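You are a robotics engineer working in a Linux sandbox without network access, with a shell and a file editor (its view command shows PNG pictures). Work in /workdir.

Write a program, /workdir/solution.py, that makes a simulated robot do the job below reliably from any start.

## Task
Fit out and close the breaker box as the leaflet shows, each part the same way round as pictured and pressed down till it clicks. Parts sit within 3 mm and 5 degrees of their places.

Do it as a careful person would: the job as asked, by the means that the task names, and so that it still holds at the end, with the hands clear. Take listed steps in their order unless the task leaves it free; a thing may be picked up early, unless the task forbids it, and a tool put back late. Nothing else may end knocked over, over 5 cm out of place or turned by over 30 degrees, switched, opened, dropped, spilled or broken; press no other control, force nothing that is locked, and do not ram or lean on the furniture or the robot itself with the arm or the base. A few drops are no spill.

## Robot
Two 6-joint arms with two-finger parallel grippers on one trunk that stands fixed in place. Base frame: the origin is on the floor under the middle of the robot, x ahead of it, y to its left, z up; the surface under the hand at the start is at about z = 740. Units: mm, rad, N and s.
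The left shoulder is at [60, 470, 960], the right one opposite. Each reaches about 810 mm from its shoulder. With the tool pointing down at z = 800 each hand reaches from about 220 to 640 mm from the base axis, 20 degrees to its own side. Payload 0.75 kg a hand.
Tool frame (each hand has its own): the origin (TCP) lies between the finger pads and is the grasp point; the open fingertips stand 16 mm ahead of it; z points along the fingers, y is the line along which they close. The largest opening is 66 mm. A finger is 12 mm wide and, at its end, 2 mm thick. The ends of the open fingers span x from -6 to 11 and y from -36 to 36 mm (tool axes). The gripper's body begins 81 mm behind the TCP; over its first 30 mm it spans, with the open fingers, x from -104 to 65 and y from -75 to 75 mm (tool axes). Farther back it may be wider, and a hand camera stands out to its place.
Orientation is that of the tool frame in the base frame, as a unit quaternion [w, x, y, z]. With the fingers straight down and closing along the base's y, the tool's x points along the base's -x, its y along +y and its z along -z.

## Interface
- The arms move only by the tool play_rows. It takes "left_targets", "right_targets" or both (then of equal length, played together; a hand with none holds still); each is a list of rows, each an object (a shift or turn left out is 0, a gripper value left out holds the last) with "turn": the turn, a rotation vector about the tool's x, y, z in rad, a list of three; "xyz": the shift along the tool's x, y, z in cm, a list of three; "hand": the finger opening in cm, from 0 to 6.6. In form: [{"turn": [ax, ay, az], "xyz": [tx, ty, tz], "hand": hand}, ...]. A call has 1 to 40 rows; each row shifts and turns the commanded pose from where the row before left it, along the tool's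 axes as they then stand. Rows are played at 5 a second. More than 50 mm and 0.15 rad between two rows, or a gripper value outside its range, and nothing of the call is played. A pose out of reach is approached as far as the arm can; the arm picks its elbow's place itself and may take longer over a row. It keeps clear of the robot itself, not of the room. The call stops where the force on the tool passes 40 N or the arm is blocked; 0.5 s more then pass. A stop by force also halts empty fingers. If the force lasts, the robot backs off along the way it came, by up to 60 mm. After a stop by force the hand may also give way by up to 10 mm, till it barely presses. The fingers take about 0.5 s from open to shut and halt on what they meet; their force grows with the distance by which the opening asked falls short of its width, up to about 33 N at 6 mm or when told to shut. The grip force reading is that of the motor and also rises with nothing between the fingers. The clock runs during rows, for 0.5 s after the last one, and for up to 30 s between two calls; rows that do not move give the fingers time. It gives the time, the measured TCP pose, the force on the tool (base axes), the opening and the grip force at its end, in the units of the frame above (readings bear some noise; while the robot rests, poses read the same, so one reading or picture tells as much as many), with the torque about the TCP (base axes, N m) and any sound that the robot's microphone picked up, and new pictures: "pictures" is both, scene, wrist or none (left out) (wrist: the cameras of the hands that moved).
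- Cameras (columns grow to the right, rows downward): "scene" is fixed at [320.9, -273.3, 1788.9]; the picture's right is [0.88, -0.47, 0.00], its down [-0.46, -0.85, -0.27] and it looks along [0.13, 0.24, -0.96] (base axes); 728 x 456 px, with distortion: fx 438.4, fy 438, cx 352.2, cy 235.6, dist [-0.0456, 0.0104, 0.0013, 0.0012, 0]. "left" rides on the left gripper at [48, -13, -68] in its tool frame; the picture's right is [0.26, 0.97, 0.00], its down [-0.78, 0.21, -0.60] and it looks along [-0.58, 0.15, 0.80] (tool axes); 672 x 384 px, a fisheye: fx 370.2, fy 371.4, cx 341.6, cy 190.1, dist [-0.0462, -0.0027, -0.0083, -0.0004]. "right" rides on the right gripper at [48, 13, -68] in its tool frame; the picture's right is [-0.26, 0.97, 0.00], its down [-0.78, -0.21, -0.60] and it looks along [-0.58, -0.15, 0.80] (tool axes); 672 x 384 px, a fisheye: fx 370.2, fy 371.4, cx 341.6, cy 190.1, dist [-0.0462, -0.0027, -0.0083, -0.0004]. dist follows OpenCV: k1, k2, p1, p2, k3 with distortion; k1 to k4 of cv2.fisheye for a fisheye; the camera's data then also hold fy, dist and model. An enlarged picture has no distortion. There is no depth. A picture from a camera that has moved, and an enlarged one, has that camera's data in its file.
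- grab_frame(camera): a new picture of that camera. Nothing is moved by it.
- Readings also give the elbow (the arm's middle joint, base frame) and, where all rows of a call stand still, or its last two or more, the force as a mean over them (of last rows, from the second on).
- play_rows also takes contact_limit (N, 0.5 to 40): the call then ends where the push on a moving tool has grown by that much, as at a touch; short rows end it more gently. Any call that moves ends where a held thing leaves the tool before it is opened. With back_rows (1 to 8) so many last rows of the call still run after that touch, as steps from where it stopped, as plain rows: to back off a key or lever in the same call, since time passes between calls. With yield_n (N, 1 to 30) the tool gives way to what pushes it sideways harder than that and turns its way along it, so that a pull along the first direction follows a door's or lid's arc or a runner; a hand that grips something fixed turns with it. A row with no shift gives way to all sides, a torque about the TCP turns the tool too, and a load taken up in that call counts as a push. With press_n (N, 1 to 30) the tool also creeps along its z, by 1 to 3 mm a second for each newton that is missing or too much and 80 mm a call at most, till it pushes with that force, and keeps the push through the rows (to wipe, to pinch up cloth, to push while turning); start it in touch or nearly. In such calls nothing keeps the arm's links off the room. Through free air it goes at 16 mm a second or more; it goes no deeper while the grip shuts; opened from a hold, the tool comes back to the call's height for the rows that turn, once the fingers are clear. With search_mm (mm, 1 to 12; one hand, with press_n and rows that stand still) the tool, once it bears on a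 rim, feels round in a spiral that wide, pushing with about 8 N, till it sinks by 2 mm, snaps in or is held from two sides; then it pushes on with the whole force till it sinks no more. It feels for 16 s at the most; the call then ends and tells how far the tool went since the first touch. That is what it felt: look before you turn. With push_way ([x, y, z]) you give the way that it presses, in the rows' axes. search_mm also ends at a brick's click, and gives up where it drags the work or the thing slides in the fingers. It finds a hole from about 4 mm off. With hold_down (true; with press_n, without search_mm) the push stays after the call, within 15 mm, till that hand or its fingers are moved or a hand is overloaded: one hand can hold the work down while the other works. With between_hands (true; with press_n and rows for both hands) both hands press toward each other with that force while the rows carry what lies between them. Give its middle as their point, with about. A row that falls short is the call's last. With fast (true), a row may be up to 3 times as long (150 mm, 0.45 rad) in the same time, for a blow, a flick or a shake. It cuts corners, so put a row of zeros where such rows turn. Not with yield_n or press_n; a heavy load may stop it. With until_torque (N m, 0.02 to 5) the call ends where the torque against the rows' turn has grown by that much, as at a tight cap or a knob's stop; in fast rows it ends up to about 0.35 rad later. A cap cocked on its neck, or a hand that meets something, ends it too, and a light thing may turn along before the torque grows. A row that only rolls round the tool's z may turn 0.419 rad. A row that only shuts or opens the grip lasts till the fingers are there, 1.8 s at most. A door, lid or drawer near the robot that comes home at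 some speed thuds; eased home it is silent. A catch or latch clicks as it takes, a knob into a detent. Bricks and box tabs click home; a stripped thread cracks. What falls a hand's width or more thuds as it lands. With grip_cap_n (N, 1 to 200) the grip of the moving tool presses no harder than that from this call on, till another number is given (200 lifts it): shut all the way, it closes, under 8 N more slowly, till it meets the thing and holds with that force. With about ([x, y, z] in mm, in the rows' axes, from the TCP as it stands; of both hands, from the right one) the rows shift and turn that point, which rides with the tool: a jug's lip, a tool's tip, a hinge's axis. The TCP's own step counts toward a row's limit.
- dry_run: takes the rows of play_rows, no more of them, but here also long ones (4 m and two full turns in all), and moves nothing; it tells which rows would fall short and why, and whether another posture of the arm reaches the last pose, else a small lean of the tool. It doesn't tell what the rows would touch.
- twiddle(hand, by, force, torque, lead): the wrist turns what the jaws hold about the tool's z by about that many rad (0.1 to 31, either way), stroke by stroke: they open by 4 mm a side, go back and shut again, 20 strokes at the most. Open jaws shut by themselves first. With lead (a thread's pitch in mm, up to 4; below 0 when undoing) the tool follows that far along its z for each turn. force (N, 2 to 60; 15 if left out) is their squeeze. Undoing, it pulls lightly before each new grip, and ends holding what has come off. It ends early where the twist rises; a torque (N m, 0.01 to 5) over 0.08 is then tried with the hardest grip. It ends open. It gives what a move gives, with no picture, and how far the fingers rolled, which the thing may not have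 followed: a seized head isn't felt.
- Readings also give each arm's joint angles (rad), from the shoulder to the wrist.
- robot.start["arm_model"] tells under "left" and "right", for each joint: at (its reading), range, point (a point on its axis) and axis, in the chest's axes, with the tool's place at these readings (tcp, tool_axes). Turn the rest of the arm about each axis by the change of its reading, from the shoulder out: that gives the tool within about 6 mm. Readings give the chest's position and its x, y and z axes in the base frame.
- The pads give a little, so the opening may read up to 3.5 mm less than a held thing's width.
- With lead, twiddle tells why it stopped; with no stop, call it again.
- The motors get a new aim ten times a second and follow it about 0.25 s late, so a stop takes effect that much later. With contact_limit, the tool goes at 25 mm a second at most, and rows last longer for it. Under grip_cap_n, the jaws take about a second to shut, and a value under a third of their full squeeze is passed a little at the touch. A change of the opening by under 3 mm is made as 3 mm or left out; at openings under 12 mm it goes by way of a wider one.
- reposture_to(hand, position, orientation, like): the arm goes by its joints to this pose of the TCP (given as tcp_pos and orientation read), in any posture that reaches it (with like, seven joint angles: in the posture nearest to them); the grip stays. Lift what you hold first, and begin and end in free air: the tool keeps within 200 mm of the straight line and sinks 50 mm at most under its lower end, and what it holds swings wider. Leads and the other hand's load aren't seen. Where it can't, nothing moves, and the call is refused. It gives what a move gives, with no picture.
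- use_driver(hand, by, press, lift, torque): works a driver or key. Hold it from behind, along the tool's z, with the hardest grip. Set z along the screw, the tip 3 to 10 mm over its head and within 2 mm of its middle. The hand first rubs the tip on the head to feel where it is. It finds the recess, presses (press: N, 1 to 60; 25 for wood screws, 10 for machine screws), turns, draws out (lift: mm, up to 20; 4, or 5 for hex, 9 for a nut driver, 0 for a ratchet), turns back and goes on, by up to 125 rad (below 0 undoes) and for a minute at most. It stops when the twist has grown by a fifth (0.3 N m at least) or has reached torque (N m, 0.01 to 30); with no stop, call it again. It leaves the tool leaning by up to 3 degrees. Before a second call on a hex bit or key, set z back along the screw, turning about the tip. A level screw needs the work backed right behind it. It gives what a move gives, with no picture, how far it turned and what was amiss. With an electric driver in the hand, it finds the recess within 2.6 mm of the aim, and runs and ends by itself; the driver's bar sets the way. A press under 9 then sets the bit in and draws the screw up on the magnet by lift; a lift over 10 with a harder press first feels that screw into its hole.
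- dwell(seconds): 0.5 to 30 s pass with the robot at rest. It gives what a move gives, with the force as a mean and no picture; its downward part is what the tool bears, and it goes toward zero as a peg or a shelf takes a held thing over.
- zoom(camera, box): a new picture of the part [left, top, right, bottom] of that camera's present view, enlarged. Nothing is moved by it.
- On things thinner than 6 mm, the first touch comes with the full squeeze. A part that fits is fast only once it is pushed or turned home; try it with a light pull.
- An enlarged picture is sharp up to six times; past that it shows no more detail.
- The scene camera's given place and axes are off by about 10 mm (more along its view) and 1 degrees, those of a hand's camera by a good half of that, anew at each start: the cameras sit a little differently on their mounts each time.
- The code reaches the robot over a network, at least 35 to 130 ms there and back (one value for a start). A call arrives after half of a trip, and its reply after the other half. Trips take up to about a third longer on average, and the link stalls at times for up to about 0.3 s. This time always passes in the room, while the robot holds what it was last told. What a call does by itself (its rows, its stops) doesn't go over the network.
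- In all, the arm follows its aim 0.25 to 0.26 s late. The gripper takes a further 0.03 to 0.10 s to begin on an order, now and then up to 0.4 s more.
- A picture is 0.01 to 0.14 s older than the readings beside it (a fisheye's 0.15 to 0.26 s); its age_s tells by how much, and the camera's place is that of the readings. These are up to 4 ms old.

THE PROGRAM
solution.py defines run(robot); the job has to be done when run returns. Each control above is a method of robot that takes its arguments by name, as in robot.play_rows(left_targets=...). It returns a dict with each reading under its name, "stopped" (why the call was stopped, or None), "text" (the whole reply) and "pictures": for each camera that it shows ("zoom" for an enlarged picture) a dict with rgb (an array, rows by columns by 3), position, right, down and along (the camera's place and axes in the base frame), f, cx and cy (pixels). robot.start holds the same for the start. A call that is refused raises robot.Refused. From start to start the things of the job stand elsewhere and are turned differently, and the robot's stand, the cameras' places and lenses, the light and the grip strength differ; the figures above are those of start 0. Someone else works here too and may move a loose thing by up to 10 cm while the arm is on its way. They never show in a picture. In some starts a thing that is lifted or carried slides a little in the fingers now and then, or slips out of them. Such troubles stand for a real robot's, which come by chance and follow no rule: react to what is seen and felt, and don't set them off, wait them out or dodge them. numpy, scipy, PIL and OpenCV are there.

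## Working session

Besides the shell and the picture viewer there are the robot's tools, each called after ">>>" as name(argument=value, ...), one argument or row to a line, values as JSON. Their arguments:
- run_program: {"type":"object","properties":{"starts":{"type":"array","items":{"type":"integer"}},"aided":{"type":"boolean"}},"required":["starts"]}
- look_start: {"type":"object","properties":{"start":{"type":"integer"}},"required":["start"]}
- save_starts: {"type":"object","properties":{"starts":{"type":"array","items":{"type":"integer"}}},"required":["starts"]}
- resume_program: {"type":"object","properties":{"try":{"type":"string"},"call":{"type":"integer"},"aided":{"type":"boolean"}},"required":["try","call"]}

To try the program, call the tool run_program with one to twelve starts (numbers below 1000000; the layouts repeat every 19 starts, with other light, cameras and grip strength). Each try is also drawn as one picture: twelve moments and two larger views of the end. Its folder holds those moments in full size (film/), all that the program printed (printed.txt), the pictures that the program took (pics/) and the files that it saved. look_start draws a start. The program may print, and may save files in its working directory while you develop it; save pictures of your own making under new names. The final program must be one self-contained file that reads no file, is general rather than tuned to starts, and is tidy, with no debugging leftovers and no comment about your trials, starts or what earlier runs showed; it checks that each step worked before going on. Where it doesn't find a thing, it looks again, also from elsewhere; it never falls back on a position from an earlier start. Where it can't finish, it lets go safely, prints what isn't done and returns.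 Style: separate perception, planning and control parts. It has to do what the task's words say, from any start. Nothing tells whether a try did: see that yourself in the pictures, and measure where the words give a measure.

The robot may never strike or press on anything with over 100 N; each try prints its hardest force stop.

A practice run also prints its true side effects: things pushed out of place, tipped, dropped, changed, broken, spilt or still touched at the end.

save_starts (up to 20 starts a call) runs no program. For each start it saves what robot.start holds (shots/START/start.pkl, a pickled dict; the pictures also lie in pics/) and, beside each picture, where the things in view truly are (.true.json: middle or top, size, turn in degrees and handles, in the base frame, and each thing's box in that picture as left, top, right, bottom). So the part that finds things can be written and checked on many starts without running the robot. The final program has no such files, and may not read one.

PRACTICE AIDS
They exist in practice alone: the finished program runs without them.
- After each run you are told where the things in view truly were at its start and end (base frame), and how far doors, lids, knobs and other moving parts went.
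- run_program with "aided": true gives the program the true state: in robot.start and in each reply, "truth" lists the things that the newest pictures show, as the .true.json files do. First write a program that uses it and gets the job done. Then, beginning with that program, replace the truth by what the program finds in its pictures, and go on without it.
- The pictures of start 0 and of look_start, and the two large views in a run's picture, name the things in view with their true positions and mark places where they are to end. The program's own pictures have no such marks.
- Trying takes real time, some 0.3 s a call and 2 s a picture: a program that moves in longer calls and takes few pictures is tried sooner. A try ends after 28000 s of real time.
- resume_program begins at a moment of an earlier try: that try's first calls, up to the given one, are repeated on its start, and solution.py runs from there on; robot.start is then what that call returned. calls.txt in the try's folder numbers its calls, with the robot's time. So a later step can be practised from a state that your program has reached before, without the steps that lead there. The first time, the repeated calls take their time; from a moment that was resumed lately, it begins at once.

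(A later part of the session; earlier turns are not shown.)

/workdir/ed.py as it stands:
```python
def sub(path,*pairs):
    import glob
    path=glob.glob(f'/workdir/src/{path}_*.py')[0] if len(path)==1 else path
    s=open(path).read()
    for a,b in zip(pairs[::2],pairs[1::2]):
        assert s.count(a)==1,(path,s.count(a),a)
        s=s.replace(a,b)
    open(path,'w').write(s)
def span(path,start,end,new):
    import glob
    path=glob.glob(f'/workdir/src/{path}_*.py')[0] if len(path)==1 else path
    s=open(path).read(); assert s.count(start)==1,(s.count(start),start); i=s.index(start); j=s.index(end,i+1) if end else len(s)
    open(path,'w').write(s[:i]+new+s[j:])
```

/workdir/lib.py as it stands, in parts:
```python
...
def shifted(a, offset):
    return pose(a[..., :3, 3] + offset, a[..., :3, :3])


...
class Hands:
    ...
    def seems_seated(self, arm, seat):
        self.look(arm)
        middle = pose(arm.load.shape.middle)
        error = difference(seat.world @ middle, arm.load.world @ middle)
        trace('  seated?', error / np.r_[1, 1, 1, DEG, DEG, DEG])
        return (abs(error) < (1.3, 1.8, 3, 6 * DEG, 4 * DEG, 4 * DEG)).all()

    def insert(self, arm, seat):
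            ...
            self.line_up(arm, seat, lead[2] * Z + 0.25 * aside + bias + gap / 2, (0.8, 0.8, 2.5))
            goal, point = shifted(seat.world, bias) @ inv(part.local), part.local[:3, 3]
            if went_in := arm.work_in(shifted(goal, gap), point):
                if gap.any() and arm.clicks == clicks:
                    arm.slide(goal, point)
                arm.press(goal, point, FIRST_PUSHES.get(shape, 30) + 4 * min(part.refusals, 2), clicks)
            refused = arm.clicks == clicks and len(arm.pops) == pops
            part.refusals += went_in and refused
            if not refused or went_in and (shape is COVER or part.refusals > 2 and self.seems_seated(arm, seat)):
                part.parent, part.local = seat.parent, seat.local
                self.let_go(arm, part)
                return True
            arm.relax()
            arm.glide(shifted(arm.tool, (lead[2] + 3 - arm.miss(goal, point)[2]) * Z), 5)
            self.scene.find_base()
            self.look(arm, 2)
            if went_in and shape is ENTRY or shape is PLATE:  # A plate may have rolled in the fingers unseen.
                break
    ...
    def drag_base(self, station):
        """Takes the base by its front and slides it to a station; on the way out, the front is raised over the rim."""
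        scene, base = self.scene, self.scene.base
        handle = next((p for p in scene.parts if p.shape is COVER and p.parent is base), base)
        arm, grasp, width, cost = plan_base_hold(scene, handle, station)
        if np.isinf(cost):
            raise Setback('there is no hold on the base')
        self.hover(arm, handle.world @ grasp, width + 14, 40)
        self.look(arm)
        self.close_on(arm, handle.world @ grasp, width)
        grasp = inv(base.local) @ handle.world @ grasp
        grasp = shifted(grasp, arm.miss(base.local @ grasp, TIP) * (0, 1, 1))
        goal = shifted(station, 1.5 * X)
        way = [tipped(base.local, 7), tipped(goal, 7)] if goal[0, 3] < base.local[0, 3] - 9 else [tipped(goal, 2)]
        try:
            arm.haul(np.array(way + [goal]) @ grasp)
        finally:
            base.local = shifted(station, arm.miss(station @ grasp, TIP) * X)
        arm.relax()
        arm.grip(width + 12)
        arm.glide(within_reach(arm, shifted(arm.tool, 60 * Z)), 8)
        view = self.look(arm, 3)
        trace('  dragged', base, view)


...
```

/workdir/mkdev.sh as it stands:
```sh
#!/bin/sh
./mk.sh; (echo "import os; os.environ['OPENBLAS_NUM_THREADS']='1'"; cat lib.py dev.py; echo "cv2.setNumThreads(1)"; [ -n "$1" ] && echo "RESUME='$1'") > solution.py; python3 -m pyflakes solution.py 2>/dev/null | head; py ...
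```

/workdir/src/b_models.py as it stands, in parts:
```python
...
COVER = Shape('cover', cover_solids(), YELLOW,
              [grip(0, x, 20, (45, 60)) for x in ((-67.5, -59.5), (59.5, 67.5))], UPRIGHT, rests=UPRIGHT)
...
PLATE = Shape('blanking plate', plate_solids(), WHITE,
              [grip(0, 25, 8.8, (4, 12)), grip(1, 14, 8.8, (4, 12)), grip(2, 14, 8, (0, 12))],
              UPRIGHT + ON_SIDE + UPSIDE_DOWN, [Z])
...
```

```bash
cd /workdir && cat tmp/y1.log | cut -c1-120; for r in runs/02[57]_start*; do echo $r $(grep -E "base\?" $r/log.txt | tail -1 | cut -c1-120) $(grep glance $r/log.txt | tail -1 | sed 's/.*base//') $(grep -c dragged $r/log.txt); done; grep -n -i "nest" src/b_models.py; grep -E "haul|dragged|base\?|=====" runs/027_start98/log.txt | tail -42 | cut -c1-150
```

```text
025_start65 173 cable  86/87 [-1. -1. -0.] [-1. -1. -3.]   held 0.35 0.52 0.32 | 0.17 2.50 5.42
688
runs/025_start37 1219 base? 0.55 0.52 [-0.3 -0.3 -0. ] <base [56. -1. 19.] t0> v1219 [56. -0.2 0.4] [ 0.3 0.2 -0.1] 2
runs/025_start50 1532 base? 0.50 0.47 [ 0.2 0.4 -0. ] <base [56. 1. 19.] t0> v1532 [56. 1. 0.] [-0.1 0.3 -0.2] 3
runs/025_start54 1291 base? 0.57 0.53 [-0.2 0.5 -0. ] <base [56. -1. 19.] t0> v1291 [56.2 -1.2 -0.1] [0.2 0. 0.1] 6
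runs/025_start57 1025 base? 0.51 0.47 [ 0.4 -0. -0. ] <base [56. 1. 19.] t1/0 err [ 0.2 -0.8 0. ] dy-0> v1025 [56. 1.3 0.1] [ 0.1 -0.7 0.2] 2
runs/025_start62 2063 base? 0.52 0.48 [ 0.6 0.6 -0. ] <base [57. -0. 19.] t0> v2063 [56. -1. -0.1] [ 0.1 0.1 -0. ] 2
runs/025_start65 1270 base? 0.55 0.51 [ 0.3 0.6 -0. ] <base [56. -1. 19.] t0> v1270 [56.1 -1.2 -0.1] [0.2 0.1 0. ] 3
runs/025_start69 1400 base? 0.46 0.42 [0.1 0.5 0. ] <base [56. 1. 19.] t0> v1400 [56.1 0.7 0. ] [ 0. 0.2 -0.1] 3
runs/025_start73 984 base? 0.36 0.34 [-0.6 -0.5 0. ] <base [-43. -48. 25.] t3> v984 [-43.2 -48.1 6.3] [-1.1 2.3 2.8] 2
runs/025_start77 1098 base? 0.53 0.49 [0.3 0.1 0. ] <base [56. -1. 19.] t0> v1098 [56.1 -1.1 0.1] [-0. 0.1 -0.1] 2
runs/025_start85 1326 base? 0.47 0.44 [0.2 0.6 0. ] <base [56. -0. 19.] t0> v1326 [55.9 -1.1 -0. ] [0.2 0.2 0. ] 3
runs/027_start101 1992 base? 0.60 0.57 [-0.1 -0. 0. ] <base [53. 1. 19.] t0/0 err [-0.5 -0.6 0.5] dy0> v1992 [53.5 1.5 0.6] [ 0.1 0.3 -0.2] 0
runs/027_start102 765 base? 0.52 0.49 [0.4 0.5 0. ] <base [55. -0. 20.] t0/0 err [-0.2 -0.2 0.5] dy-0> v765 [54.2 -0.6 0.6] [ 0.1 0.4 -0.1] 0
runs/027_start105 1252 base? 0.56 0.51 [-0.6 -0.1 -0. ] <base [56. -1. 19.] t0> v1252 [56.6 -0.6 0.3] [ 0.1 0.3 -0.3] 2
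runs/027_start106 1175 base? 0.53 0.49 [0. 0.9 0.1] <base [55. 1. 19.] t0> v1175 [55.3 -0.2 -0. ] [-0. -0. -0.2] 2
runs/027_start108 1191 base? 0.53 0.49 [0.2 0.1 0. ] <base [56. 0. 19.] t0> v1191 [55.7 0.2 0.4] [ 0.3 0.3 -0.3] 4
runs/027_start111 1219 base? 0.57 0.53 [0.6 0.6 0. ] <base [57. -1. 19.] t0> v1219 [56. -1.5 0.1] [0. 0.1 0.2] 6
runs/027_start112 1156 base? 0.52 0.48 [-0.1 0.3 -0. ] <base [56. -1. 19.] t0> v1156 [56. -0.8 0.1] [ 0. 0.2 -0. ] 2
runs/027_start95 1139 base? 0.49 0.45 [-0.2 -0.1 -0. ] <base [55. 1. 19.] t1/0 err [-0.6 -0.1 0.4] dy0> v1139 [55.4 1. 0.6] [0.1 0.5 0.2] 2
runs/027_start97 744 base? 0.57 0.53 [-0.5 -0.1 0.1] <base [54. -0. 19.] t0> v744 [55. 0. -0.] [-0.1 -0.1 -0.1] 0
runs/027_start98 1269 base? 0.53 0.50 [-0. -0.8 -0. ] <base [55. 1. 19.] t0/0 err [-0.3 -0.2 0.2] dy0> v1269 [54.6 1.6 0.4] [0.1 0.4 0.2] 5
runs/027_start99 807 base? 0.52 0.49 [ 1.2 -0.4 -0.1] <base [55. 1. 20.] t0/0 err [-0.7 0.1 0.5] dy-0> v807 [54. 1.5 0.7] [ 0.2 0.4 -0.2] 1
287:NEST = pose([55, 0, 0])
748   haul [ 5.9 -9.1 -2.3] [ 3.6 -1.7  0.9] [10.1 14.2 -1.1] 2.80
749   haul [ 3.7 -8.  -2.9] [ 3.7 -1.8  0.9] [ 9.9 13.8 -3.3] 2.80
750   haul [ 1.5 -6.9 -3.4] [ 3.4 -1.2  1.4] [16.  17.5 -3. ] 2.80
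751   haul [-0.5 -6.2 -4.3] [ 3.1 -0.7  1.9] [15.7 16.7  0.3] 2.80
752   haul [-2.4 -5.8 -5.4] [ 2.1 -0.5  1.5] [7.2 6.8 7.6] 2.80
753   haul [-3.6 -5.5 -6.3] [ 2.4 -0.7  1.7] [13.1 13.1  8. ] 2.80
758   dragged <base [59.  3. 20.] t1> v758
759   base? 0.45 0.42 [-0.  -1.3  0.1] <base [59.  1. 20.] t1> v759
771   haul [0. 0. 0.] [ 1.   0.5 -1. ] [15.2 11.9 -8.3] 2.80
772   haul [0. 0. 0.] [ 2.5 -0.3 -0.8] [14.  11.  -8.9] 2.80
773   haul [-1.5  0.2  0.5] [ 1.   0.4 -0.4] [ 9.2  7.8 -8.9] 2.80
778   dragged <base [58. -0. 19.] t1> v778
779   base? 0.44 0.41 [ 0.  -0.5  0.1] <base [58. -1. 19.] t1> v779
788   haul [0. 0. 0.] [ 1.6 -0.8 -1.9] [13.9 12.4 -9.8] 2.80
789   haul [-1.   0.5  1.2] [ 0.9 -1.  -1.4] [ 16.2  11.1 -10.8] 2.80
790   haul [-1.   0.5  1.2] [ 0.8 -0.6 -0.4] [12.6  9.  -6.2] 2.80
795   dragged <base [57. -0. 19.] t1> v795
802   base? 0.47 0.45 [-0.  -0.5  0.1] <base [57. -1. 19.] t1> v802
812   base? 0.47 0.45 [-0.  -0.5  0.1] <base [57. -1. 19.] t1> v812
881 ===== t=1239 real=1676 cpu=84 mem=267 black breaker
883   base? 0.47 0.44 [ 1.1 -1.   0.1] <base [57. -0. 19.] t1/1 err [ 0.2 -0.5 -1.6] dy-0> v883
895   haul [0. 0. 0.] [ 0.7 -0.6 -2.3] [-10.3  -8.2   0.1] 2.80
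896   haul [-0.4  0.3  1.4] [-0.7 -0.7 -1.9] [  1.7   2.2 -11. ] 2.80
897   haul [0.  0.7 2.5] [-0.7 -0.7 -1.9] [  3.3   3.  -10.3] 2.80
898   haul [0.4 1.1 3.6] [0.9 0.8 0.1] [ 13.6  10.8 -11.9] 2.80
899   haul [0.4 1.1 3.6] [-1.   1.  -0.9] [ 13.3  11.4 -10.8] 2.80
904   dragged <base [55.  1. 19.] t1> v904
905   base? 0.48 0.44 [-0.1  0.1  0. ] <base [55.  1. 19.] t1> v905
997 ===== t=1409 real=1816 cpu=91 mem=267 green breaker
999   base? 0.47 0.44 [-0.2 -0.8  0. ] <base [55.  1. 19.] t1/0 err [ 0.  -0.1  0.2] dy-0> v999
1035 ===== t=1451 real=1860 cpu=94 mem=267 green breaker
1037   base? 0.46 0.43 [-0.8 -0.7  0. ] <base [55.  1. 19.] t1/0 err [ 0.1 -0.1  0.1] dy-0> v1037
1104 ===== t=1573 real=1953 cpu=99 mem=267 busbar
1106   base? 0.46 0.43 [-0.6 -0.1  0. ] <base [55.  1. 19.] t0/0 err [ 0.1 -0.   0.2] dy-0> v1106
1143 ===== t=1617 real=1990 cpu=103 mem=267 cover
1145   base? 0.45 0.42 [-0.4 -0.   0. ] <base [55.  1. 19.] t1> v1145
1198 ===== t=1683 real=2044 cpu=106 mem=267 blanking plate
1200   base? 0.47 0.44 [-0.8 -0.6 -0. ] <base [54.  0. 19.] t0/0 err [-0.6 -0.6  0.2] dy0> v1200
1231 ===== t=1726 real=2079 cpu=108 mem=267 blanking plate
1233   base? 0.52 0.49 [ 0.1 -0.1 -0. ] <base [55.  1. 19.] t0/0 err [-0.2 -0.2  0.3] dy0> v1233
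1268 ===== t=1775 real=2120 cpu=111 mem=267 nest
1269   base? 0.53 0.50 [-0.  -0.8 -0. ] <base [55.  1. 19.] t0/0 err [-0.3 -0.2  0.2] dy0> v1269
```

```bash
cd /workdir && python3 - <<'E'
from ed import *
sub('i',"goal = shifted(station, 1.5 * X)","goal = shifted(station, -X if 1.5 < base.local[0, 3] - station[0, 3] < 9 else 1.5 * X)",
"""            if not refused or went_in and (shape is COVER or part.refusals > 2 and self.seems_seated(arm, seat)):
""","""            stubborn = part.refusals > 2 and shape is not PLATE
            if not refused or went_in and (shape is COVER or stubborn and self.seems_seated(arm, seat)):
""")
E
grep -n "PRESS_SPOTS\|BIASES\|FIRST_PUSHES\|LEAD_IN" src/b_models.py; cp -r src bak/src028; ./mkdev.sh; ls STOP; df -h . | tail -1
```

```text
290:LEAD_INS = {ENTRY: (0, 0, 22), NEUTRAL_BAR: (0, 0, 12), EARTH_BAR: (0, 0, 12), BUSBAR: (0, 0, 12),
292:PRESS_SPOTS = {ENTRY: [(0, 0, 18)], NEUTRAL_BAR: [(0, 0, 30)], EARTH_BAR: [(0, 0, 30)], BUSBAR: [(-2, 0, 29)],
294:MODULE_LEAD_IN, MODULE_SPOTS = (0, -5, 10), [(10, 0, 64)]
295:FIRST_PUSHES = {COVER: 10, PLATE: 26}
298:BIASES = np.array([(0, 0, 0), (-0.5, 0, 0), (0.5, 0, 0), (-1, 0, 0)])
299:ROW_BIASES = np.array([(0, 0.5, 0), (0, 2, 0), (-0.5, 0, 0), (0.5, 3.5, 0)])
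300:PLATE_BIASES = np.array([(0, 0.4, 0), (-0.5, 0.8, 0), (0.5, 0, 0), (-1, 0.4, 0)])
/dev/vda        252G   17G   65G  21% /
ls: cannot access 'STOP': No such file or directory
```

>>> run_program(
  starts=[97,101,112,105,108,114,118,120,121,126,128],
  aided=true,
)

```text
start 97: the program ran to its end; ended at 1310 s after 862 calls; force stops 0; side effects: none; picture: runs/028_start97/film.png
truly, at the start (base frame, mm): neutral bar middle [331.0, -188.0, 754.0], turned -26.0 degrees; earth bar middle [380.0, -330.0, 763.0], turned -90.0 degrees; cable entry middle [343.0, -301.0, 755.0], turned 138.0 degrees; cable entry middle [286.0, -302.0, 755.0], turned 13.0 degrees; red-lever main switch middle [515.0, 315.0, 783.0], turned -90.0 degrees; blue-lever safety switch middle [612.0, 195.0, 764.0], turned 0.0 degrees; orange-lever breaker middle [375.0, 250.0, 783.0], turned -90.0 degrees; black-lever breaker middle [375.0, 350.0, 783.0], turned -90.0 degrees; black-lever breaker middle [375.0, 200.0, 783.0], turned -90.0 degrees; green-lever breaker middle [375.0, 300.0, 783.0], turned -90.0 degrees; green-lever breaker middle [375.0, 150.0, 783.0], turned -90.0 degrees; comb busbar middle [328.0, -30.0, 763.0], turned -90.0 degrees; front cover middle [510.0, -310.0, 778.0], turned -90.0 degrees; blanking plate middle [318.0, -355.0, 754.0], turned -90.0 degrees; blanking plate middle [349.0, -422.0, 754.0], turned -172.0 degrees; breaker box board middle [440.0, -30.0, 748.0], turned -90.0 degrees
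truly, at the end (base frame, mm): neutral bar middle [554.0, 18.0, 766.0], turned 89.0 degrees; earth bar middle [553.0, -78.0, 766.0], turned 90.0 degrees; cable entry middle [418.0, -89.0, 763.0], turned -90.0 degrees; cable entry middle [419.0, 31.0, 763.0], turned -90.0 degrees; red-lever main switch middle [496.0, 51.0, 790.0], turned -91.0 degrees; blue-lever safety switch middle [496.0, 15.0, 790.0], turned -91.0 degrees; orange-lever breaker middle [495.0, -12.0, 790.0], turned -91.0 degrees; black-lever breaker middle [495.0, -48.0, 790.0], turned -91.0 degrees; black-lever breaker middle [495.0, -30.0, 790.0], turned -91.0 degrees; green-lever breaker middle [495.0, -84.0, 790.0], turned -91.0 degrees; green-lever breaker middle [495.0, -66.0, 790.0], turned -91.0 degrees; comb busbar middle [460.0, -39.0, 799.0], turned -90.0 degrees; front cover middle [495.0, -30.0, 802.0], turned -90.0 degrees; blanking plate middle [495.0, -120.0, 820.0], turned 89.0 degrees; blanking plate middle [495.0, -102.0, 820.0], turned 89.0 degrees; blue work t-shirt middle [473.0, 563.0, 788.0], its own corners (two of the hem, then the upper outer ends) [[464.0, 657.0, 747.0], [492.0, 553.0, 746.0], [343.0, 643.0, 756.0], [532.0, 632.0, 745.0]], the middle of its top edge [440.0, 452.0, 748.0], 12% lying open
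truly, parts that move: brown carton left bottom flap turns from 90 (shut) to 0 (open) degrees: 0 at the start, 0 to 0 on the way, 0 at the end
The breaker box is fitted out and closed.

start 101: the program ran to its end; ended at 1139 s after 777 calls; force stops 0; side effects: none; picture: runs/028_start101/film.png
truly, at the start (base frame, mm): neutral bar middle [380.0, -135.0, 763.0], turned -90.0 degrees; earth bar middle [380.0, -230.0, 763.0], turned -90.0 degrees; cable entry middle [318.0, -115.0, 757.0], turned -90.0 degrees; cable entry middle [318.0, -180.0, 757.0], turned -90.0 degrees; red-lever main switch middle [515.0, 415.0, 783.0], turned -90.0 degrees; blue-lever safety switch middle [578.0, 324.0, 766.0], turned -8.0 degrees; orange-lever breaker middle [375.0, 350.0, 783.0], turned -90.0 degrees; black-lever breaker middle [375.0, 450.0, 783.0], turned -90.0 degrees; black-lever breaker middle [375.0, 300.0, 783.0], turned -90.0 degrees; green-lever breaker middle [375.0, 400.0, 783.0], turned -90.0 degrees; green-lever breaker middle [375.0, 250.0, 783.0], turned -90.0 degrees; comb busbar middle [328.0, 70.0, 763.0], turned -90.0 degrees; front cover middle [510.0, -210.0, 778.0], turned -90.0 degrees; blanking plate middle [318.0, -255.0, 754.0], turned -90.0 degrees; blanking plate middle [306.0, -337.0, 754.0], turned -123.0 degrees; breaker box base middle [495.0, 70.0, 767.0], turned -90.0 degrees
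truly, at the end (base frame, mm): cable entry middle [417.0, 131.0, 763.0], turned -90.0 degrees; cable entry middle [417.0, 11.0, 763.0], turned 90.0 degrees; red-lever main switch middle [494.0, 152.0, 790.0], turned -90.0 degrees; blue-lever safety switch middle [494.0, 116.0, 790.0], turned -90.0 degrees; orange-lever breaker middle [494.0, 89.0, 789.0], turned -89.0 degrees; black-lever breaker middle [494.0, 53.0, 790.0], turned -90.0 degrees; black-lever breaker middle [494.0, 71.0, 790.0], turned -90.0 degrees; green-lever breaker middle [494.0, 17.0, 790.0], turned -91.0 degrees; green-lever breaker middle [494.0, 35.0, 789.0], turned -91.0 degrees; comb busbar middle [458.0, 62.0, 799.0], turned -90.0 degrees; front cover middle [494.0, 71.0, 802.0], turned -90.0 degrees; blanking plate middle [494.0, -19.0, 820.0], turned 90.0 degrees; blanking plate middle [494.0, -1.0, 820.0], turned 90.0 degrees; brown carton left bottom flap middle [333.0, -825.0, 748.0], turned to 0.0 degrees (shut 90.0, open 0.0); brown carton front bottom flap middle [329.0, -860.0, 742.0], turned to 0.0 degrees (shut 90.0, open 0.0); brown carton left wall middle [415.0, -825.0, 748.0], turned to 2.0 degrees (shut 90.0, open 0.0)
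truly, parts that move: brown carton left bottom flap turns from 90 (shut) to 0 (open) degrees: 0 at the start, 0 to 0 on the way, 0 at the end; brown carton front bottom flap turns from 90 (shut) to 0 (open) degrees: 0 at the start, 0 to 0 on the way, 0 at the end; brown carton left wall turns from 90 (shut) to 0 (open) degrees: 2 at the start, 2 to 2 on the way, 2 at the end
The breaker box is fitted out and closed.

start 112: the program ran to its end; ended at 1745 s after 1157 calls; force stops 1, the hardest at 40 N; side effects: none; picture: runs/028_start112/film.png
truly, at the start (base frame, mm): neutral bar middle [369.0, -163.0, 750.0], turned -83.0 degrees; earth bar middle [480.0, -230.0, 763.0], turned -90.0 degrees; cable entry middle [365.0, -98.0, 751.0], turned -164.0 degrees; cable entry middle [418.0, -180.0, 757.0], turned -90.0 degrees; red-lever main switch middle [669.0, 374.0, 766.0], turned 50.0 degrees; blue-lever safety switch middle [722.0, 274.0, 763.0], turned 0.0 degrees; orange-lever breaker middle [475.0, 350.0, 783.0], turned -90.0 degrees; black-lever breaker middle [475.0, 450.0, 783.0], turned -90.0 degrees; black-lever breaker middle [475.0, 300.0, 783.0], turned -90.0 degrees; green-lever breaker middle [475.0, 400.0, 783.0], turned -90.0 degrees; green-lever breaker middle [475.0, 250.0, 783.0], turned -90.0 degrees; comb busbar middle [428.0, 70.0, 763.0], turned -90.0 degrees; front cover middle [610.0, -210.0, 778.0], turned -90.0 degrees; blanking plate middle [418.0, -255.0, 754.0], turned -90.0 degrees; blanking plate middle [424.0, -349.0, 750.0], turned 85.0 degrees; breaker box board middle [540.0, 70.0, 748.0], turned -90.0 degrees
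truly, at the end (base frame, mm): neutral bar middle [654.0, 117.0, 766.0], turned 91.0 degrees; earth bar middle [654.0, 21.0, 766.0], turned -90.0 degrees; cable entry middle [520.0, 9.0, 763.0], turned 90.0 degrees; cable entry middle [520.0, 129.0, 763.0], turned -91.0 degrees; red-lever main switch middle [596.0, 150.0, 790.0], turned -90.0 degrees; blue-lever safety switch middle [596.0, 115.0, 789.0], turned -89.0 degrees; orange-lever breaker middle [596.0, 88.0, 790.0], turned -90.0 degrees; black-lever breaker middle [596.0, 51.0, 790.0], turned -90.0 degrees; black-lever breaker middle [596.0, 69.0, 789.0], turned -89.0 degrees; green-lever breaker middle [596.0, 15.0, 790.0], turned -89.0 degrees; green-lever breaker middle [596.0, 34.0, 790.0], turned -90.0 degrees; comb busbar middle [561.0, 60.0, 799.0], turned -90.0 degrees; front cover middle [596.0, 69.0, 802.0], turned -90.0 degrees; blanking plate middle [596.0, -21.0, 820.0], turned 89.0 degrees; blanking plate middle [596.0, -3.0, 820.0], turned -91.0 degrees; brown carton left bottom flap middle [433.0, -825.0, 748.0], turned to 0.0 degrees (shut 90.0, open 0.0)
truly, parts that move: brown carton left bottom flap turns from 90 (shut) to 0 (open) degrees: 0 at the start, 0 to 0 on the way, 0 at the end
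Setback: the left arm was stopped: stopped in row 4 (left hand): the held thing left the tool; the commanded pose is now the measured one
Setback: the safety switch is not where it was
Setback: the left arm was stopped: stopped in row 5 (left hand): the held thing left the tool; the commanded pose is now the measured one
Setback: the left arm was stopped: stopped in row 6 (left hand): the held thing left the tool; the commanded pose is now the measured one
The breaker box is fitted out and closed.

start 105: the program ran to its end; ended at 1390 s after 861 calls; force stops 1, the hardest at 40 N; side effects: none; picture: runs/028_start105/film.png
truly, at the start (base frame, mm): neutral bar middle [430.0, -185.0, 763.0], turned -90.0 degrees; earth bar middle [430.0, -280.0, 763.0], turned -90.0 degrees; cable entry middle [368.0, -165.0, 757.0], turned -90.0 degrees; cable entry middle [368.0, -230.0, 757.0], turned -90.0 degrees; red-lever main switch middle [626.0, 381.0, 766.0], turned 55.0 degrees; blue-lever safety switch middle [571.0, 207.0, 786.0], turned 21.0 degrees; orange-lever breaker middle [425.0, 300.0, 783.0], turned -90.0 degrees; black-lever breaker middle [425.0, 400.0, 783.0], turned -90.0 degrees; black-lever breaker middle [425.0, 250.0, 783.0], turned -90.0 degrees; green-lever breaker middle [425.0, 350.0, 783.0], turned -90.0 degrees; green-lever breaker middle [425.0, 200.0, 783.0], turned -90.0 degrees; comb busbar middle [378.0, 20.0, 763.0], turned -90.0 degrees; front cover middle [560.0, -260.0, 778.0], turned -90.0 degrees; blanking plate middle [368.0, -305.0, 754.0], turned -90.0 degrees; blanking plate middle [348.0, -384.0, 754.0], turned -104.0 degrees; breaker box board middle [490.0, 20.0, 748.0], turned -90.0 degrees
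truly, at the end (base frame, mm): neutral bar middle [604.0, 67.0, 766.0], turned -90.0 degrees; earth bar middle [604.0, -29.0, 766.0], turned -90.0 degrees; cable entry middle [470.0, -41.0, 763.0], turned 90.0 degrees; cable entry middle [470.0, 79.0, 763.0], turned -90.0 degrees; red-lever main switch middle [546.0, 100.0, 790.0], turned -90.0 degrees; blue-lever safety switch middle [546.0, 64.0, 789.0], turned -90.0 degrees; orange-lever breaker middle [546.0, 37.0, 789.0], turned -90.0 degrees; black-lever breaker middle [546.0, 1.0, 790.0], turned -90.0 degrees; black-lever breaker middle [546.0, 19.0, 790.0], turned -90.0 degrees; green-lever breaker middle [546.0, -17.0, 790.0], turned -91.0 degrees; green-lever breaker middle [546.0, -35.0, 790.0], turned -90.0 degrees; comb busbar middle [511.0, 10.0, 799.0], turned -90.0 degrees; front cover middle [546.0, 19.0, 802.0], turned -90.0 degrees; blanking plate middle [546.0, -71.0, 820.0], turned 90.0 degrees; blanking plate middle [546.0, -53.0, 820.0], turned 90.0 degrees; brown carton left bottom flap middle [383.0, -875.0, 748.0], turned to 0.0 degrees (shut 90.0, open 0.0)
truly, parts that move: brown carton left bottom flap turns from 90 (shut) to 0 (open) degrees: 0 at the start, 0 to 0 on the way, 0 at the end
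The breaker box is fitted out and closed.

start 108: the program ran to its end; ended at 1688 s after 1104 calls; force stops 1, the hardest at 40 N; side effects: none; picture: runs/028_start108/film.png
truly, at the start (base frame, mm): neutral bar middle [430.0, -135.0, 763.0], turned -90.0 degrees; earth bar middle [427.0, -201.0, 754.0], turned -173.0 degrees; cable entry middle [368.0, -115.0, 757.0], turned -90.0 degrees; cable entry middle [310.0, -255.0, 747.0], turned 110.0 degrees; red-lever main switch middle [663.0, 376.0, 764.0], turned 0.0 degrees; blue-lever safety switch middle [676.0, 190.0, 762.0], turned 6.0 degrees; orange-lever breaker middle [425.0, 350.0, 783.0], turned -90.0 degrees; black-lever breaker middle [425.0, 450.0, 783.0], turned -90.0 degrees; black-lever breaker middle [425.0, 300.0, 783.0], turned -90.0 degrees; green-lever breaker middle [425.0, 400.0, 783.0], turned -90.0 degrees; green-lever breaker middle [425.0, 250.0, 783.0], turned -90.0 degrees; comb busbar middle [322.0, -129.0, 747.0], turned -89.0 degrees; front cover middle [560.0, -210.0, 778.0], turned -90.0 degrees; blanking plate middle [368.0, -255.0, 754.0], turned -90.0 degrees; blanking plate middle [368.0, -305.0, 754.0], turned -90.0 degrees; breaker box board middle [490.0, 70.0, 748.0], turned -90.0 degrees
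truly, at the end (base frame, mm): neutral bar middle [605.0, 117.0, 766.0], turned -90.0 degrees; earth bar middle [605.0, 21.0, 766.0], turned 91.0 degrees; cable entry middle [470.0, 129.0, 763.0], turned -90.0 degrees; cable entry middle [470.0, 9.0, 763.0], turned 90.0 degrees; red-lever main switch middle [547.0, 150.0, 790.0], turned -90.0 degrees; blue-lever safety switch middle [547.0, 114.0, 790.0], turned -90.0 degrees; orange-lever breaker middle [547.0, 87.0, 790.0], turned -90.0 degrees; black-lever breaker middle [547.0, 69.0, 790.0], turned -90.0 degrees; black-lever breaker middle [547.0, 51.0, 789.0], turned -90.0 degrees; green-lever breaker middle [547.0, 15.0, 790.0], turned -89.0 degrees; green-lever breaker middle [547.0, 33.0, 790.0], turned -89.0 degrees; comb busbar middle [511.0, 60.0, 799.0], turned -90.0 degrees; front cover middle [547.0, 69.0, 802.0], turned -90.0 degrees; blanking plate middle [547.0, -3.0, 820.0], turned 90.0 degrees; blanking plate middle [547.0, -21.0, 820.0], turned 90.0 degrees; brown carton left bottom flap middle [383.0, -825.0, 748.0], turned to 0.0 degrees (shut 90.0, open 0.0)
truly, parts that move: brown carton left bottom flap turns from 90 (shut) to 0 (open) degrees: 0 at the start, 0 to 0 on the way, 0 at the end
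The breaker box is fitted out and closed.

start 114: the program ran to its end; ended at 1884 s after 1280 calls; force stops 0; side effects: none; picture: runs/028_start114/film.png
truly, at the start (base frame, mm): neutral bar middle [430.0, -235.0, 763.0], turned -90.0 degrees; earth bar middle [430.0, -330.0, 763.0], turned -90.0 degrees; cable entry middle [353.0, -189.0, 755.0], turned -87.0 degrees; cable entry middle [368.0, -280.0, 757.0], turned -90.0 degrees; red-lever main switch middle [662.0, 293.0, 764.0], turned 0.0 degrees; blue-lever safety switch middle [642.0, 190.0, 766.0], turned 5.0 degrees; orange-lever breaker middle [425.0, 250.0, 783.0], turned -90.0 degrees; black-lever breaker middle [425.0, 350.0, 783.0], turned -90.0 degrees; black-lever breaker middle [425.0, 200.0, 783.0], turned -90.0 degrees; green-lever breaker middle [425.0, 300.0, 783.0], turned -90.0 degrees; green-lever breaker middle [425.0, 150.0, 783.0], turned -90.0 degrees; comb busbar middle [389.0, -89.0, 755.0], turned 6.0 degrees; front cover middle [560.0, -310.0, 778.0], turned -90.0 degrees; blanking plate middle [434.0, -187.0, 754.0], turned 91.0 degrees; blanking plate middle [368.0, -405.0, 754.0], turned -90.0 degrees; breaker box board middle [490.0, -30.0, 748.0], turned -90.0 degrees
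truly, at the end (base frame, mm): neutral bar middle [604.0, 19.0, 766.0], turned -90.0 degrees; earth bar middle [604.0, -77.0, 766.0], turned 90.0 degrees; cable entry middle [470.0, -89.0, 763.0], turned 90.0 degrees; cable entry middle [469.0, 31.0, 763.0], turned -89.0 degrees; red-lever main switch middle [546.0, 52.0, 790.0], turned -89.0 degrees; blue-lever safety switch middle [546.0, 16.0, 790.0], turned -90.0 degrees; orange-lever breaker middle [546.0, -11.0, 789.0], turned -90.0 degrees; black-lever breaker middle [546.0, -47.0, 790.0], turned -90.0 degrees; black-lever breaker middle [546.0, -29.0, 790.0], turned -89.0 degrees; green-lever breaker middle [546.0, -83.0, 790.0], turned -90.0 degrees; green-lever breaker middle [546.0, -65.0, 790.0], turned -90.0 degrees; comb busbar middle [510.0, -38.0, 799.0], turned -90.0 degrees; front cover middle [546.0, -29.0, 802.0], turned -90.0 degrees; blanking plate middle [546.0, -119.0, 820.0], turned 90.0 degrees; blanking plate middle [546.0, -101.0, 820.0], turned 91.0 degrees; brown carton left bottom flap middle [383.0, -925.0, 748.0], turned to 0.0 degrees (shut 90.0, open 0.0)
truly, parts that move: brown carton left bottom flap turns from 90 (shut) to 0 (open) degrees: 0 at the start, 0 to 0 on the way, 0 at the end
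Setback: the black breaker does not go home
Setback: the base does not go where it should
The breaker box is fitted out and closed.

start 118: the program ran to its end; ended at 1113 s after 759 calls; force stops 0; side effects: none; picture: runs/028_start118/film.png
truly, at the start (base frame, mm): neutral bar middle [380.0, -135.0, 763.0], turned -90.0 degrees; earth bar middle [380.0, -230.0, 763.0], turned -90.0 degrees; cable entry middle [318.0, -115.0, 757.0], turned -90.0 degrees; cable entry middle [318.0, -180.0, 757.0], turned -90.0 degrees; red-lever main switch middle [589.0, 411.0, 766.0], turned -14.0 degrees; blue-lever safety switch middle [580.0, 299.0, 766.0], turned 47.0 degrees; orange-lever breaker middle [375.0, 350.0, 783.0], turned -90.0 degrees; black-lever breaker middle [375.0, 450.0, 783.0], turned -90.0 degrees; black-lever breaker middle [375.0, 300.0, 783.0], turned -90.0 degrees; green-lever breaker middle [375.0, 400.0, 783.0], turned -90.0 degrees; green-lever breaker middle [375.0, 250.0, 783.0], turned -90.0 degrees; comb busbar middle [328.0, 70.0, 763.0], turned -90.0 degrees; front cover middle [567.0, -268.0, 776.0], turned -95.0 degrees; blanking plate middle [318.0, -255.0, 754.0], turned -90.0 degrees; blanking plate middle [289.0, -330.0, 754.0], turned -15.0 degrees; breaker box board middle [440.0, 70.0, 748.0], turned -90.0 degrees
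truly, at the end (base frame, mm): neutral bar middle [553.0, 118.0, 766.0], turned -90.0 degrees; earth bar middle [554.0, 22.0, 766.0], turned -89.0 degrees; cable entry middle [418.0, 129.0, 763.0], turned -90.0 degrees; cable entry middle [419.0, 9.0, 763.0], turned 90.0 degrees; red-lever main switch middle [495.0, 151.0, 790.0], turned -90.0 degrees; blue-lever safety switch middle [495.0, 115.0, 790.0], turned -90.0 degrees; orange-lever breaker middle [495.0, 88.0, 790.0], turned -90.0 degrees; black-lever breaker middle [495.0, 70.0, 790.0], turned -90.0 degrees; black-lever breaker middle [495.0, 52.0, 790.0], turned -90.0 degrees; green-lever breaker middle [496.0, 16.0, 790.0], turned -90.0 degrees; green-lever breaker middle [496.0, 34.0, 790.0], turned -90.0 degrees; comb busbar middle [460.0, 61.0, 799.0], turned -90.0 degrees; front cover middle [495.0, 70.0, 802.0], turned -90.0 degrees; blanking plate middle [496.0, -20.0, 820.0], turned 90.0 degrees; blanking plate middle [496.0, -2.0, 820.0], turned -89.0 degrees; brown carton left bottom flap middle [333.0, -825.0, 748.0], turned to 0.0 degrees (shut 90.0, open 0.0)
truly, parts that move: brown carton left bottom flap turns from 90 (shut) to 0 (open) degrees: 0 at the start, 0 to 0 on the way, 0 at the end
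The breaker box is fitted out and closed.

start 120: the program ran to its end; ended at 1246 s after 859 calls; force stops 0; side effects: none; picture: runs/028_start120/film.png
truly, at the start (base frame, mm): neutral bar middle [380.0, -135.0, 763.0], turned -90.0 degrees; earth bar middle [380.0, -230.0, 763.0], turned -90.0 degrees; cable entry middle [318.0, -115.0, 757.0], turned -90.0 degrees; cable entry middle [318.0, -180.0, 757.0], turned -90.0 degrees; red-lever main switch middle [515.0, 415.0, 783.0], turned -90.0 degrees; blue-lever safety switch middle [578.0, 324.0, 766.0], turned -8.0 degrees; orange-lever breaker middle [375.0, 350.0, 783.0], turned -90.0 degrees; black-lever breaker middle [375.0, 450.0, 783.0], turned -90.0 degrees; black-lever breaker middle [375.0, 300.0, 783.0], turned -90.0 degrees; green-lever breaker middle [375.0, 400.0, 783.0], turned -90.0 degrees; green-lever breaker middle [375.0, 250.0, 783.0], turned -90.0 degrees; comb busbar middle [328.0, 70.0, 763.0], turned -90.0 degrees; front cover middle [510.0, -210.0, 778.0], turned -90.0 degrees; blanking plate middle [318.0, -255.0, 754.0], turned -90.0 degrees; blanking plate middle [306.0, -337.0, 754.0], turned -123.0 degrees; breaker box board middle [440.0, 70.0, 748.0], turned -90.0 degrees
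truly, at the end (base frame, mm): neutral bar middle [552.0, 119.0, 766.0], turned -90.0 degrees; earth bar middle [552.0, 23.0, 766.0], turned 91.0 degrees; cable entry middle [417.0, 131.0, 763.0], turned -90.0 degrees; cable entry middle [417.0, 11.0, 763.0], turned -90.0 degrees; red-lever main switch middle [494.0, 152.0, 790.0], turned -90.0 degrees; blue-lever safety switch middle [494.0, 116.0, 790.0], turned -90.0 degrees; orange-lever breaker middle [494.0, 89.0, 790.0], turned -90.0 degrees; black-lever breaker middle [494.0, 53.0, 790.0], turned -90.0 degrees; black-lever breaker middle [494.0, 71.0, 790.0], turned -90.0 degrees; green-lever breaker middle [494.0, 17.0, 790.0], turned -89.0 degrees; green-lever breaker middle [494.0, 35.0, 790.0], turned -90.0 degrees; comb busbar middle [458.0, 62.0, 799.0], turned -90.0 degrees; front cover middle [494.0, 71.0, 802.0], turned -90.0 degrees; blanking plate middle [494.0, -1.0, 820.0], turned 90.0 degrees; blanking plate middle [494.0, -19.0, 820.0], turned 90.0 degrees; brown carton left bottom flap middle [333.0, -825.0, 748.0], turned to 0.0 degrees (shut 90.0, open 0.0)
truly, parts that move: brown carton left bottom flap turns from 90 (shut) to 0 (open) degrees: 0 at the start, 0 to 0 on the way, 0 at the end
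Setback: the blanking plate does not go home
The breaker box is fitted out and closed.

start 121: the program ran to its end; ended at 1118 s after 771 calls; force stops 0; side effects: none; picture: runs/028_start121/film.png
truly, at the start (base frame, mm): neutral bar middle [380.0, -285.0, 763.0], turned -90.0 degrees; earth bar middle [380.0, -380.0, 763.0], turned -90.0 degrees; cable entry middle [318.0, -265.0, 757.0], turned -90.0 degrees; cable entry middle [318.0, -330.0, 757.0], turned -90.0 degrees; red-lever main switch middle [542.0, 244.0, 786.0], turned -32.0 degrees; blue-lever safety switch middle [583.0, 130.0, 766.0], turned 35.0 degrees; orange-lever breaker middle [375.0, 200.0, 783.0], turned -90.0 degrees; black-lever breaker middle [375.0, 300.0, 783.0], turned -90.0 degrees; black-lever breaker middle [375.0, 150.0, 783.0], turned -90.0 degrees; green-lever breaker middle [375.0, 250.0, 783.0], turned -90.0 degrees; green-lever breaker middle [375.0, 100.0, 783.0], turned -90.0 degrees; comb busbar middle [329.0, -80.0, 763.0], turned -90.0 degrees; front cover middle [510.0, -360.0, 778.0], turned -90.0 degrees; blanking plate middle [318.0, -405.0, 754.0], turned -90.0 degrees; blanking plate middle [342.0, -496.0, 752.0], turned -61.0 degrees; breaker box board middle [440.0, -80.0, 748.0], turned -90.0 degrees
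truly, at the end (base frame, mm): neutral bar middle [553.0, -33.0, 766.0], turned -91.0 degrees; earth bar middle [553.0, -129.0, 766.0], turned 89.0 degrees; cable entry middle [419.0, -20.0, 763.0], turned 90.0 degrees; cable entry middle [418.0, -140.0, 763.0], turned -90.0 degrees; red-lever main switch middle [496.0, 1.0, 790.0], turned -91.0 degrees; blue-lever safety switch middle [495.0, -35.0, 789.0], turned -90.0 degrees; orange-lever breaker middle [495.0, -62.0, 790.0], turned -91.0 degrees; black-lever breaker middle [495.0, -98.0, 790.0], turned -90.0 degrees; black-lever breaker middle [495.0, -80.0, 790.0], turned -91.0 degrees; green-lever breaker middle [495.0, -134.0, 790.0], turned -91.0 degrees; green-lever breaker middle [495.0, -116.0, 789.0], turned -91.0 degrees; comb busbar middle [460.0, -89.0, 799.0], turned -91.0 degrees; front cover middle [495.0, -80.0, 802.0], turned -90.0 degrees; blanking plate middle [494.0, -170.0, 820.0], turned 91.0 degrees; blanking plate middle [495.0, -152.0, 820.0], turned 90.0 degrees; red tape gun middle [454.0, -781.0, 769.0], turned 10.0 degrees
Setback: the right arm was stopped: stopped in row 4 (right hand): the held thing left the tool; the commanded pose is now the measured one
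The breaker box is fitted out and closed.

start 126: the program ran to its end; ended at 2204 s after 1420 calls; force stops 1, the hardest at 40 N; side effects: none; picture: runs/028_start126/film.png
truly, at the start (base frame, mm): neutral bar middle [480.0, -235.0, 763.0], turned -90.0 degrees; earth bar middle [480.0, -330.0, 763.0], turned -90.0 degrees; cable entry middle [475.0, -77.0, 755.0], turned -164.0 degrees; cable entry middle [366.0, -152.0, 747.0], turned 88.0 degrees; red-lever main switch middle [698.0, 287.0, 766.0], turned 0.0 degrees; blue-lever safety switch middle [701.0, 197.0, 766.0], turned 0.0 degrees; orange-lever breaker middle [475.0, 250.0, 783.0], turned -90.0 degrees; black-lever breaker middle [475.0, 350.0, 783.0], turned -90.0 degrees; black-lever breaker middle [475.0, 200.0, 783.0], turned -90.0 degrees; green-lever breaker middle [475.0, 300.0, 783.0], turned -90.0 degrees; green-lever breaker middle [475.0, 150.0, 783.0], turned -90.0 degrees; comb busbar middle [428.0, -30.0, 763.0], turned -90.0 degrees; front cover middle [610.0, -310.0, 778.0], turned -90.0 degrees; blanking plate middle [418.0, -355.0, 754.0], turned -90.0 degrees; blanking plate middle [395.0, -453.0, 751.0], turned -6.0 degrees; breaker box board middle [540.0, -30.0, 748.0], turned -90.0 degrees
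truly, at the end (base frame, mm): neutral bar middle [652.0, 18.0, 766.0], turned -89.0 degrees; earth bar middle [653.0, -78.0, 766.0], turned -90.0 degrees; cable entry middle [518.0, -90.0, 763.0], turned -90.0 degrees; cable entry middle [518.0, 30.0, 763.0], turned 90.0 degrees; red-lever main switch middle [594.0, 51.0, 790.0], turned -90.0 degrees; blue-lever safety switch middle [594.0, 15.0, 790.0], turned -89.0 degrees; orange-lever breaker middle [594.0, -12.0, 790.0], turned -90.0 degrees; black-lever breaker middle [595.0, -48.0, 790.0], turned -90.0 degrees; black-lever breaker middle [595.0, -30.0, 790.0], turned -90.0 degrees; green-lever breaker middle [595.0, -66.0, 790.0], turned -90.0 degrees; green-lever breaker middle [595.0, -84.0, 790.0], turned -90.0 degrees; comb busbar middle [559.0, -39.0, 799.0], turned -90.0 degrees; front cover middle [595.0, -30.0, 802.0], turned -90.0 degrees; blanking plate middle [595.0, -102.0, 820.0], turned 90.0 degrees; blanking plate middle [595.0, -120.0, 820.0], turned -89.0 degrees; brown carton left bottom flap middle [433.0, -925.0, 748.0], turned to 0.0 degrees (shut 90.0, open 0.0)
truly, parts that move: brown carton left bottom flap turns from 90 (shut) to 0 (open) degrees: 0 at the start, 0 to 0 on the way, 0 at the end
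Setback: the main switch had to be pushed free
The breaker box is fitted out and closed.

start 128: the program ran to its end; ended at 1453 s after 939 calls; force stops 0; side effects: none; picture: runs/028_start128/film.png
truly, at the start (base frame, mm): neutral bar middle [380.0, -235.0, 763.0], turned -90.0 degrees; earth bar middle [328.0, -182.0, 754.0], turned -9.0 degrees; cable entry middle [282.0, -81.0, 755.0], turned -51.0 degrees; cable entry middle [318.0, -280.0, 757.0], turned -90.0 degrees; red-lever main switch middle [578.0, 316.0, 766.0], turned 21.0 degrees; blue-lever safety switch middle [588.0, 162.0, 766.0], turned 7.0 degrees; orange-lever breaker middle [375.0, 250.0, 783.0], turned -90.0 degrees; black-lever breaker middle [375.0, 350.0, 783.0], turned -90.0 degrees; black-lever breaker middle [375.0, 200.0, 783.0], turned -90.0 degrees; green-lever breaker middle [375.0, 300.0, 783.0], turned -90.0 degrees; green-lever breaker middle [375.0, 150.0, 783.0], turned -90.0 degrees; comb busbar middle [328.0, -30.0, 763.0], turned -90.0 degrees; front cover middle [510.0, -310.0, 778.0], turned -90.0 degrees; blanking plate middle [318.0, -355.0, 754.0], turned -90.0 degrees; blanking plate middle [343.0, -425.0, 754.0], turned 134.0 degrees; breaker box board middle [440.0, -30.0, 748.0], turned -90.0 degrees
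truly, at the end (base frame, mm): neutral bar middle [552.0, 18.0, 766.0], turned -90.0 degrees; earth bar middle [552.0, -78.0, 766.0], turned 90.0 degrees; cable entry middle [418.0, -90.0, 763.0], turned 90.0 degrees; cable entry middle [418.0, 30.0, 763.0], turned 89.0 degrees; red-lever main switch middle [494.0, 51.0, 789.0], turned -90.0 degrees; blue-lever safety switch middle [494.0, 15.0, 790.0], turned -91.0 degrees; orange-lever breaker middle [494.0, -12.0, 790.0], turned -91.0 degrees; black-lever breaker middle [494.0, -48.0, 790.0], turned -90.0 degrees; black-lever breaker middle [494.0, -30.0, 790.0], turned -90.0 degrees; green-lever breaker middle [494.0, -84.0, 790.0], turned -90.0 degrees; green-lever breaker middle [494.0, -66.0, 789.0], turned -91.0 degrees; comb busbar middle [459.0, -39.0, 799.0], turned -90.0 degrees; front cover middle [494.0, -30.0, 802.0], turned -90.0 degrees; blanking plate middle [494.0, -120.0, 820.0], turned 90.0 degrees; blanking plate middle [494.0, -102.0, 820.0], turned 90.0 degrees; red tape gun middle [454.0, -731.0, 769.0], turned 10.0 degrees
truly, parts that move: brown carton left bottom flap turns from 90 (shut) to 0 (open) degrees: 0 at the start, 0 to 0 on the way, 0 at the end
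Setback: the cable entry is not where it was
The breaker box is fitted out and closed.
```

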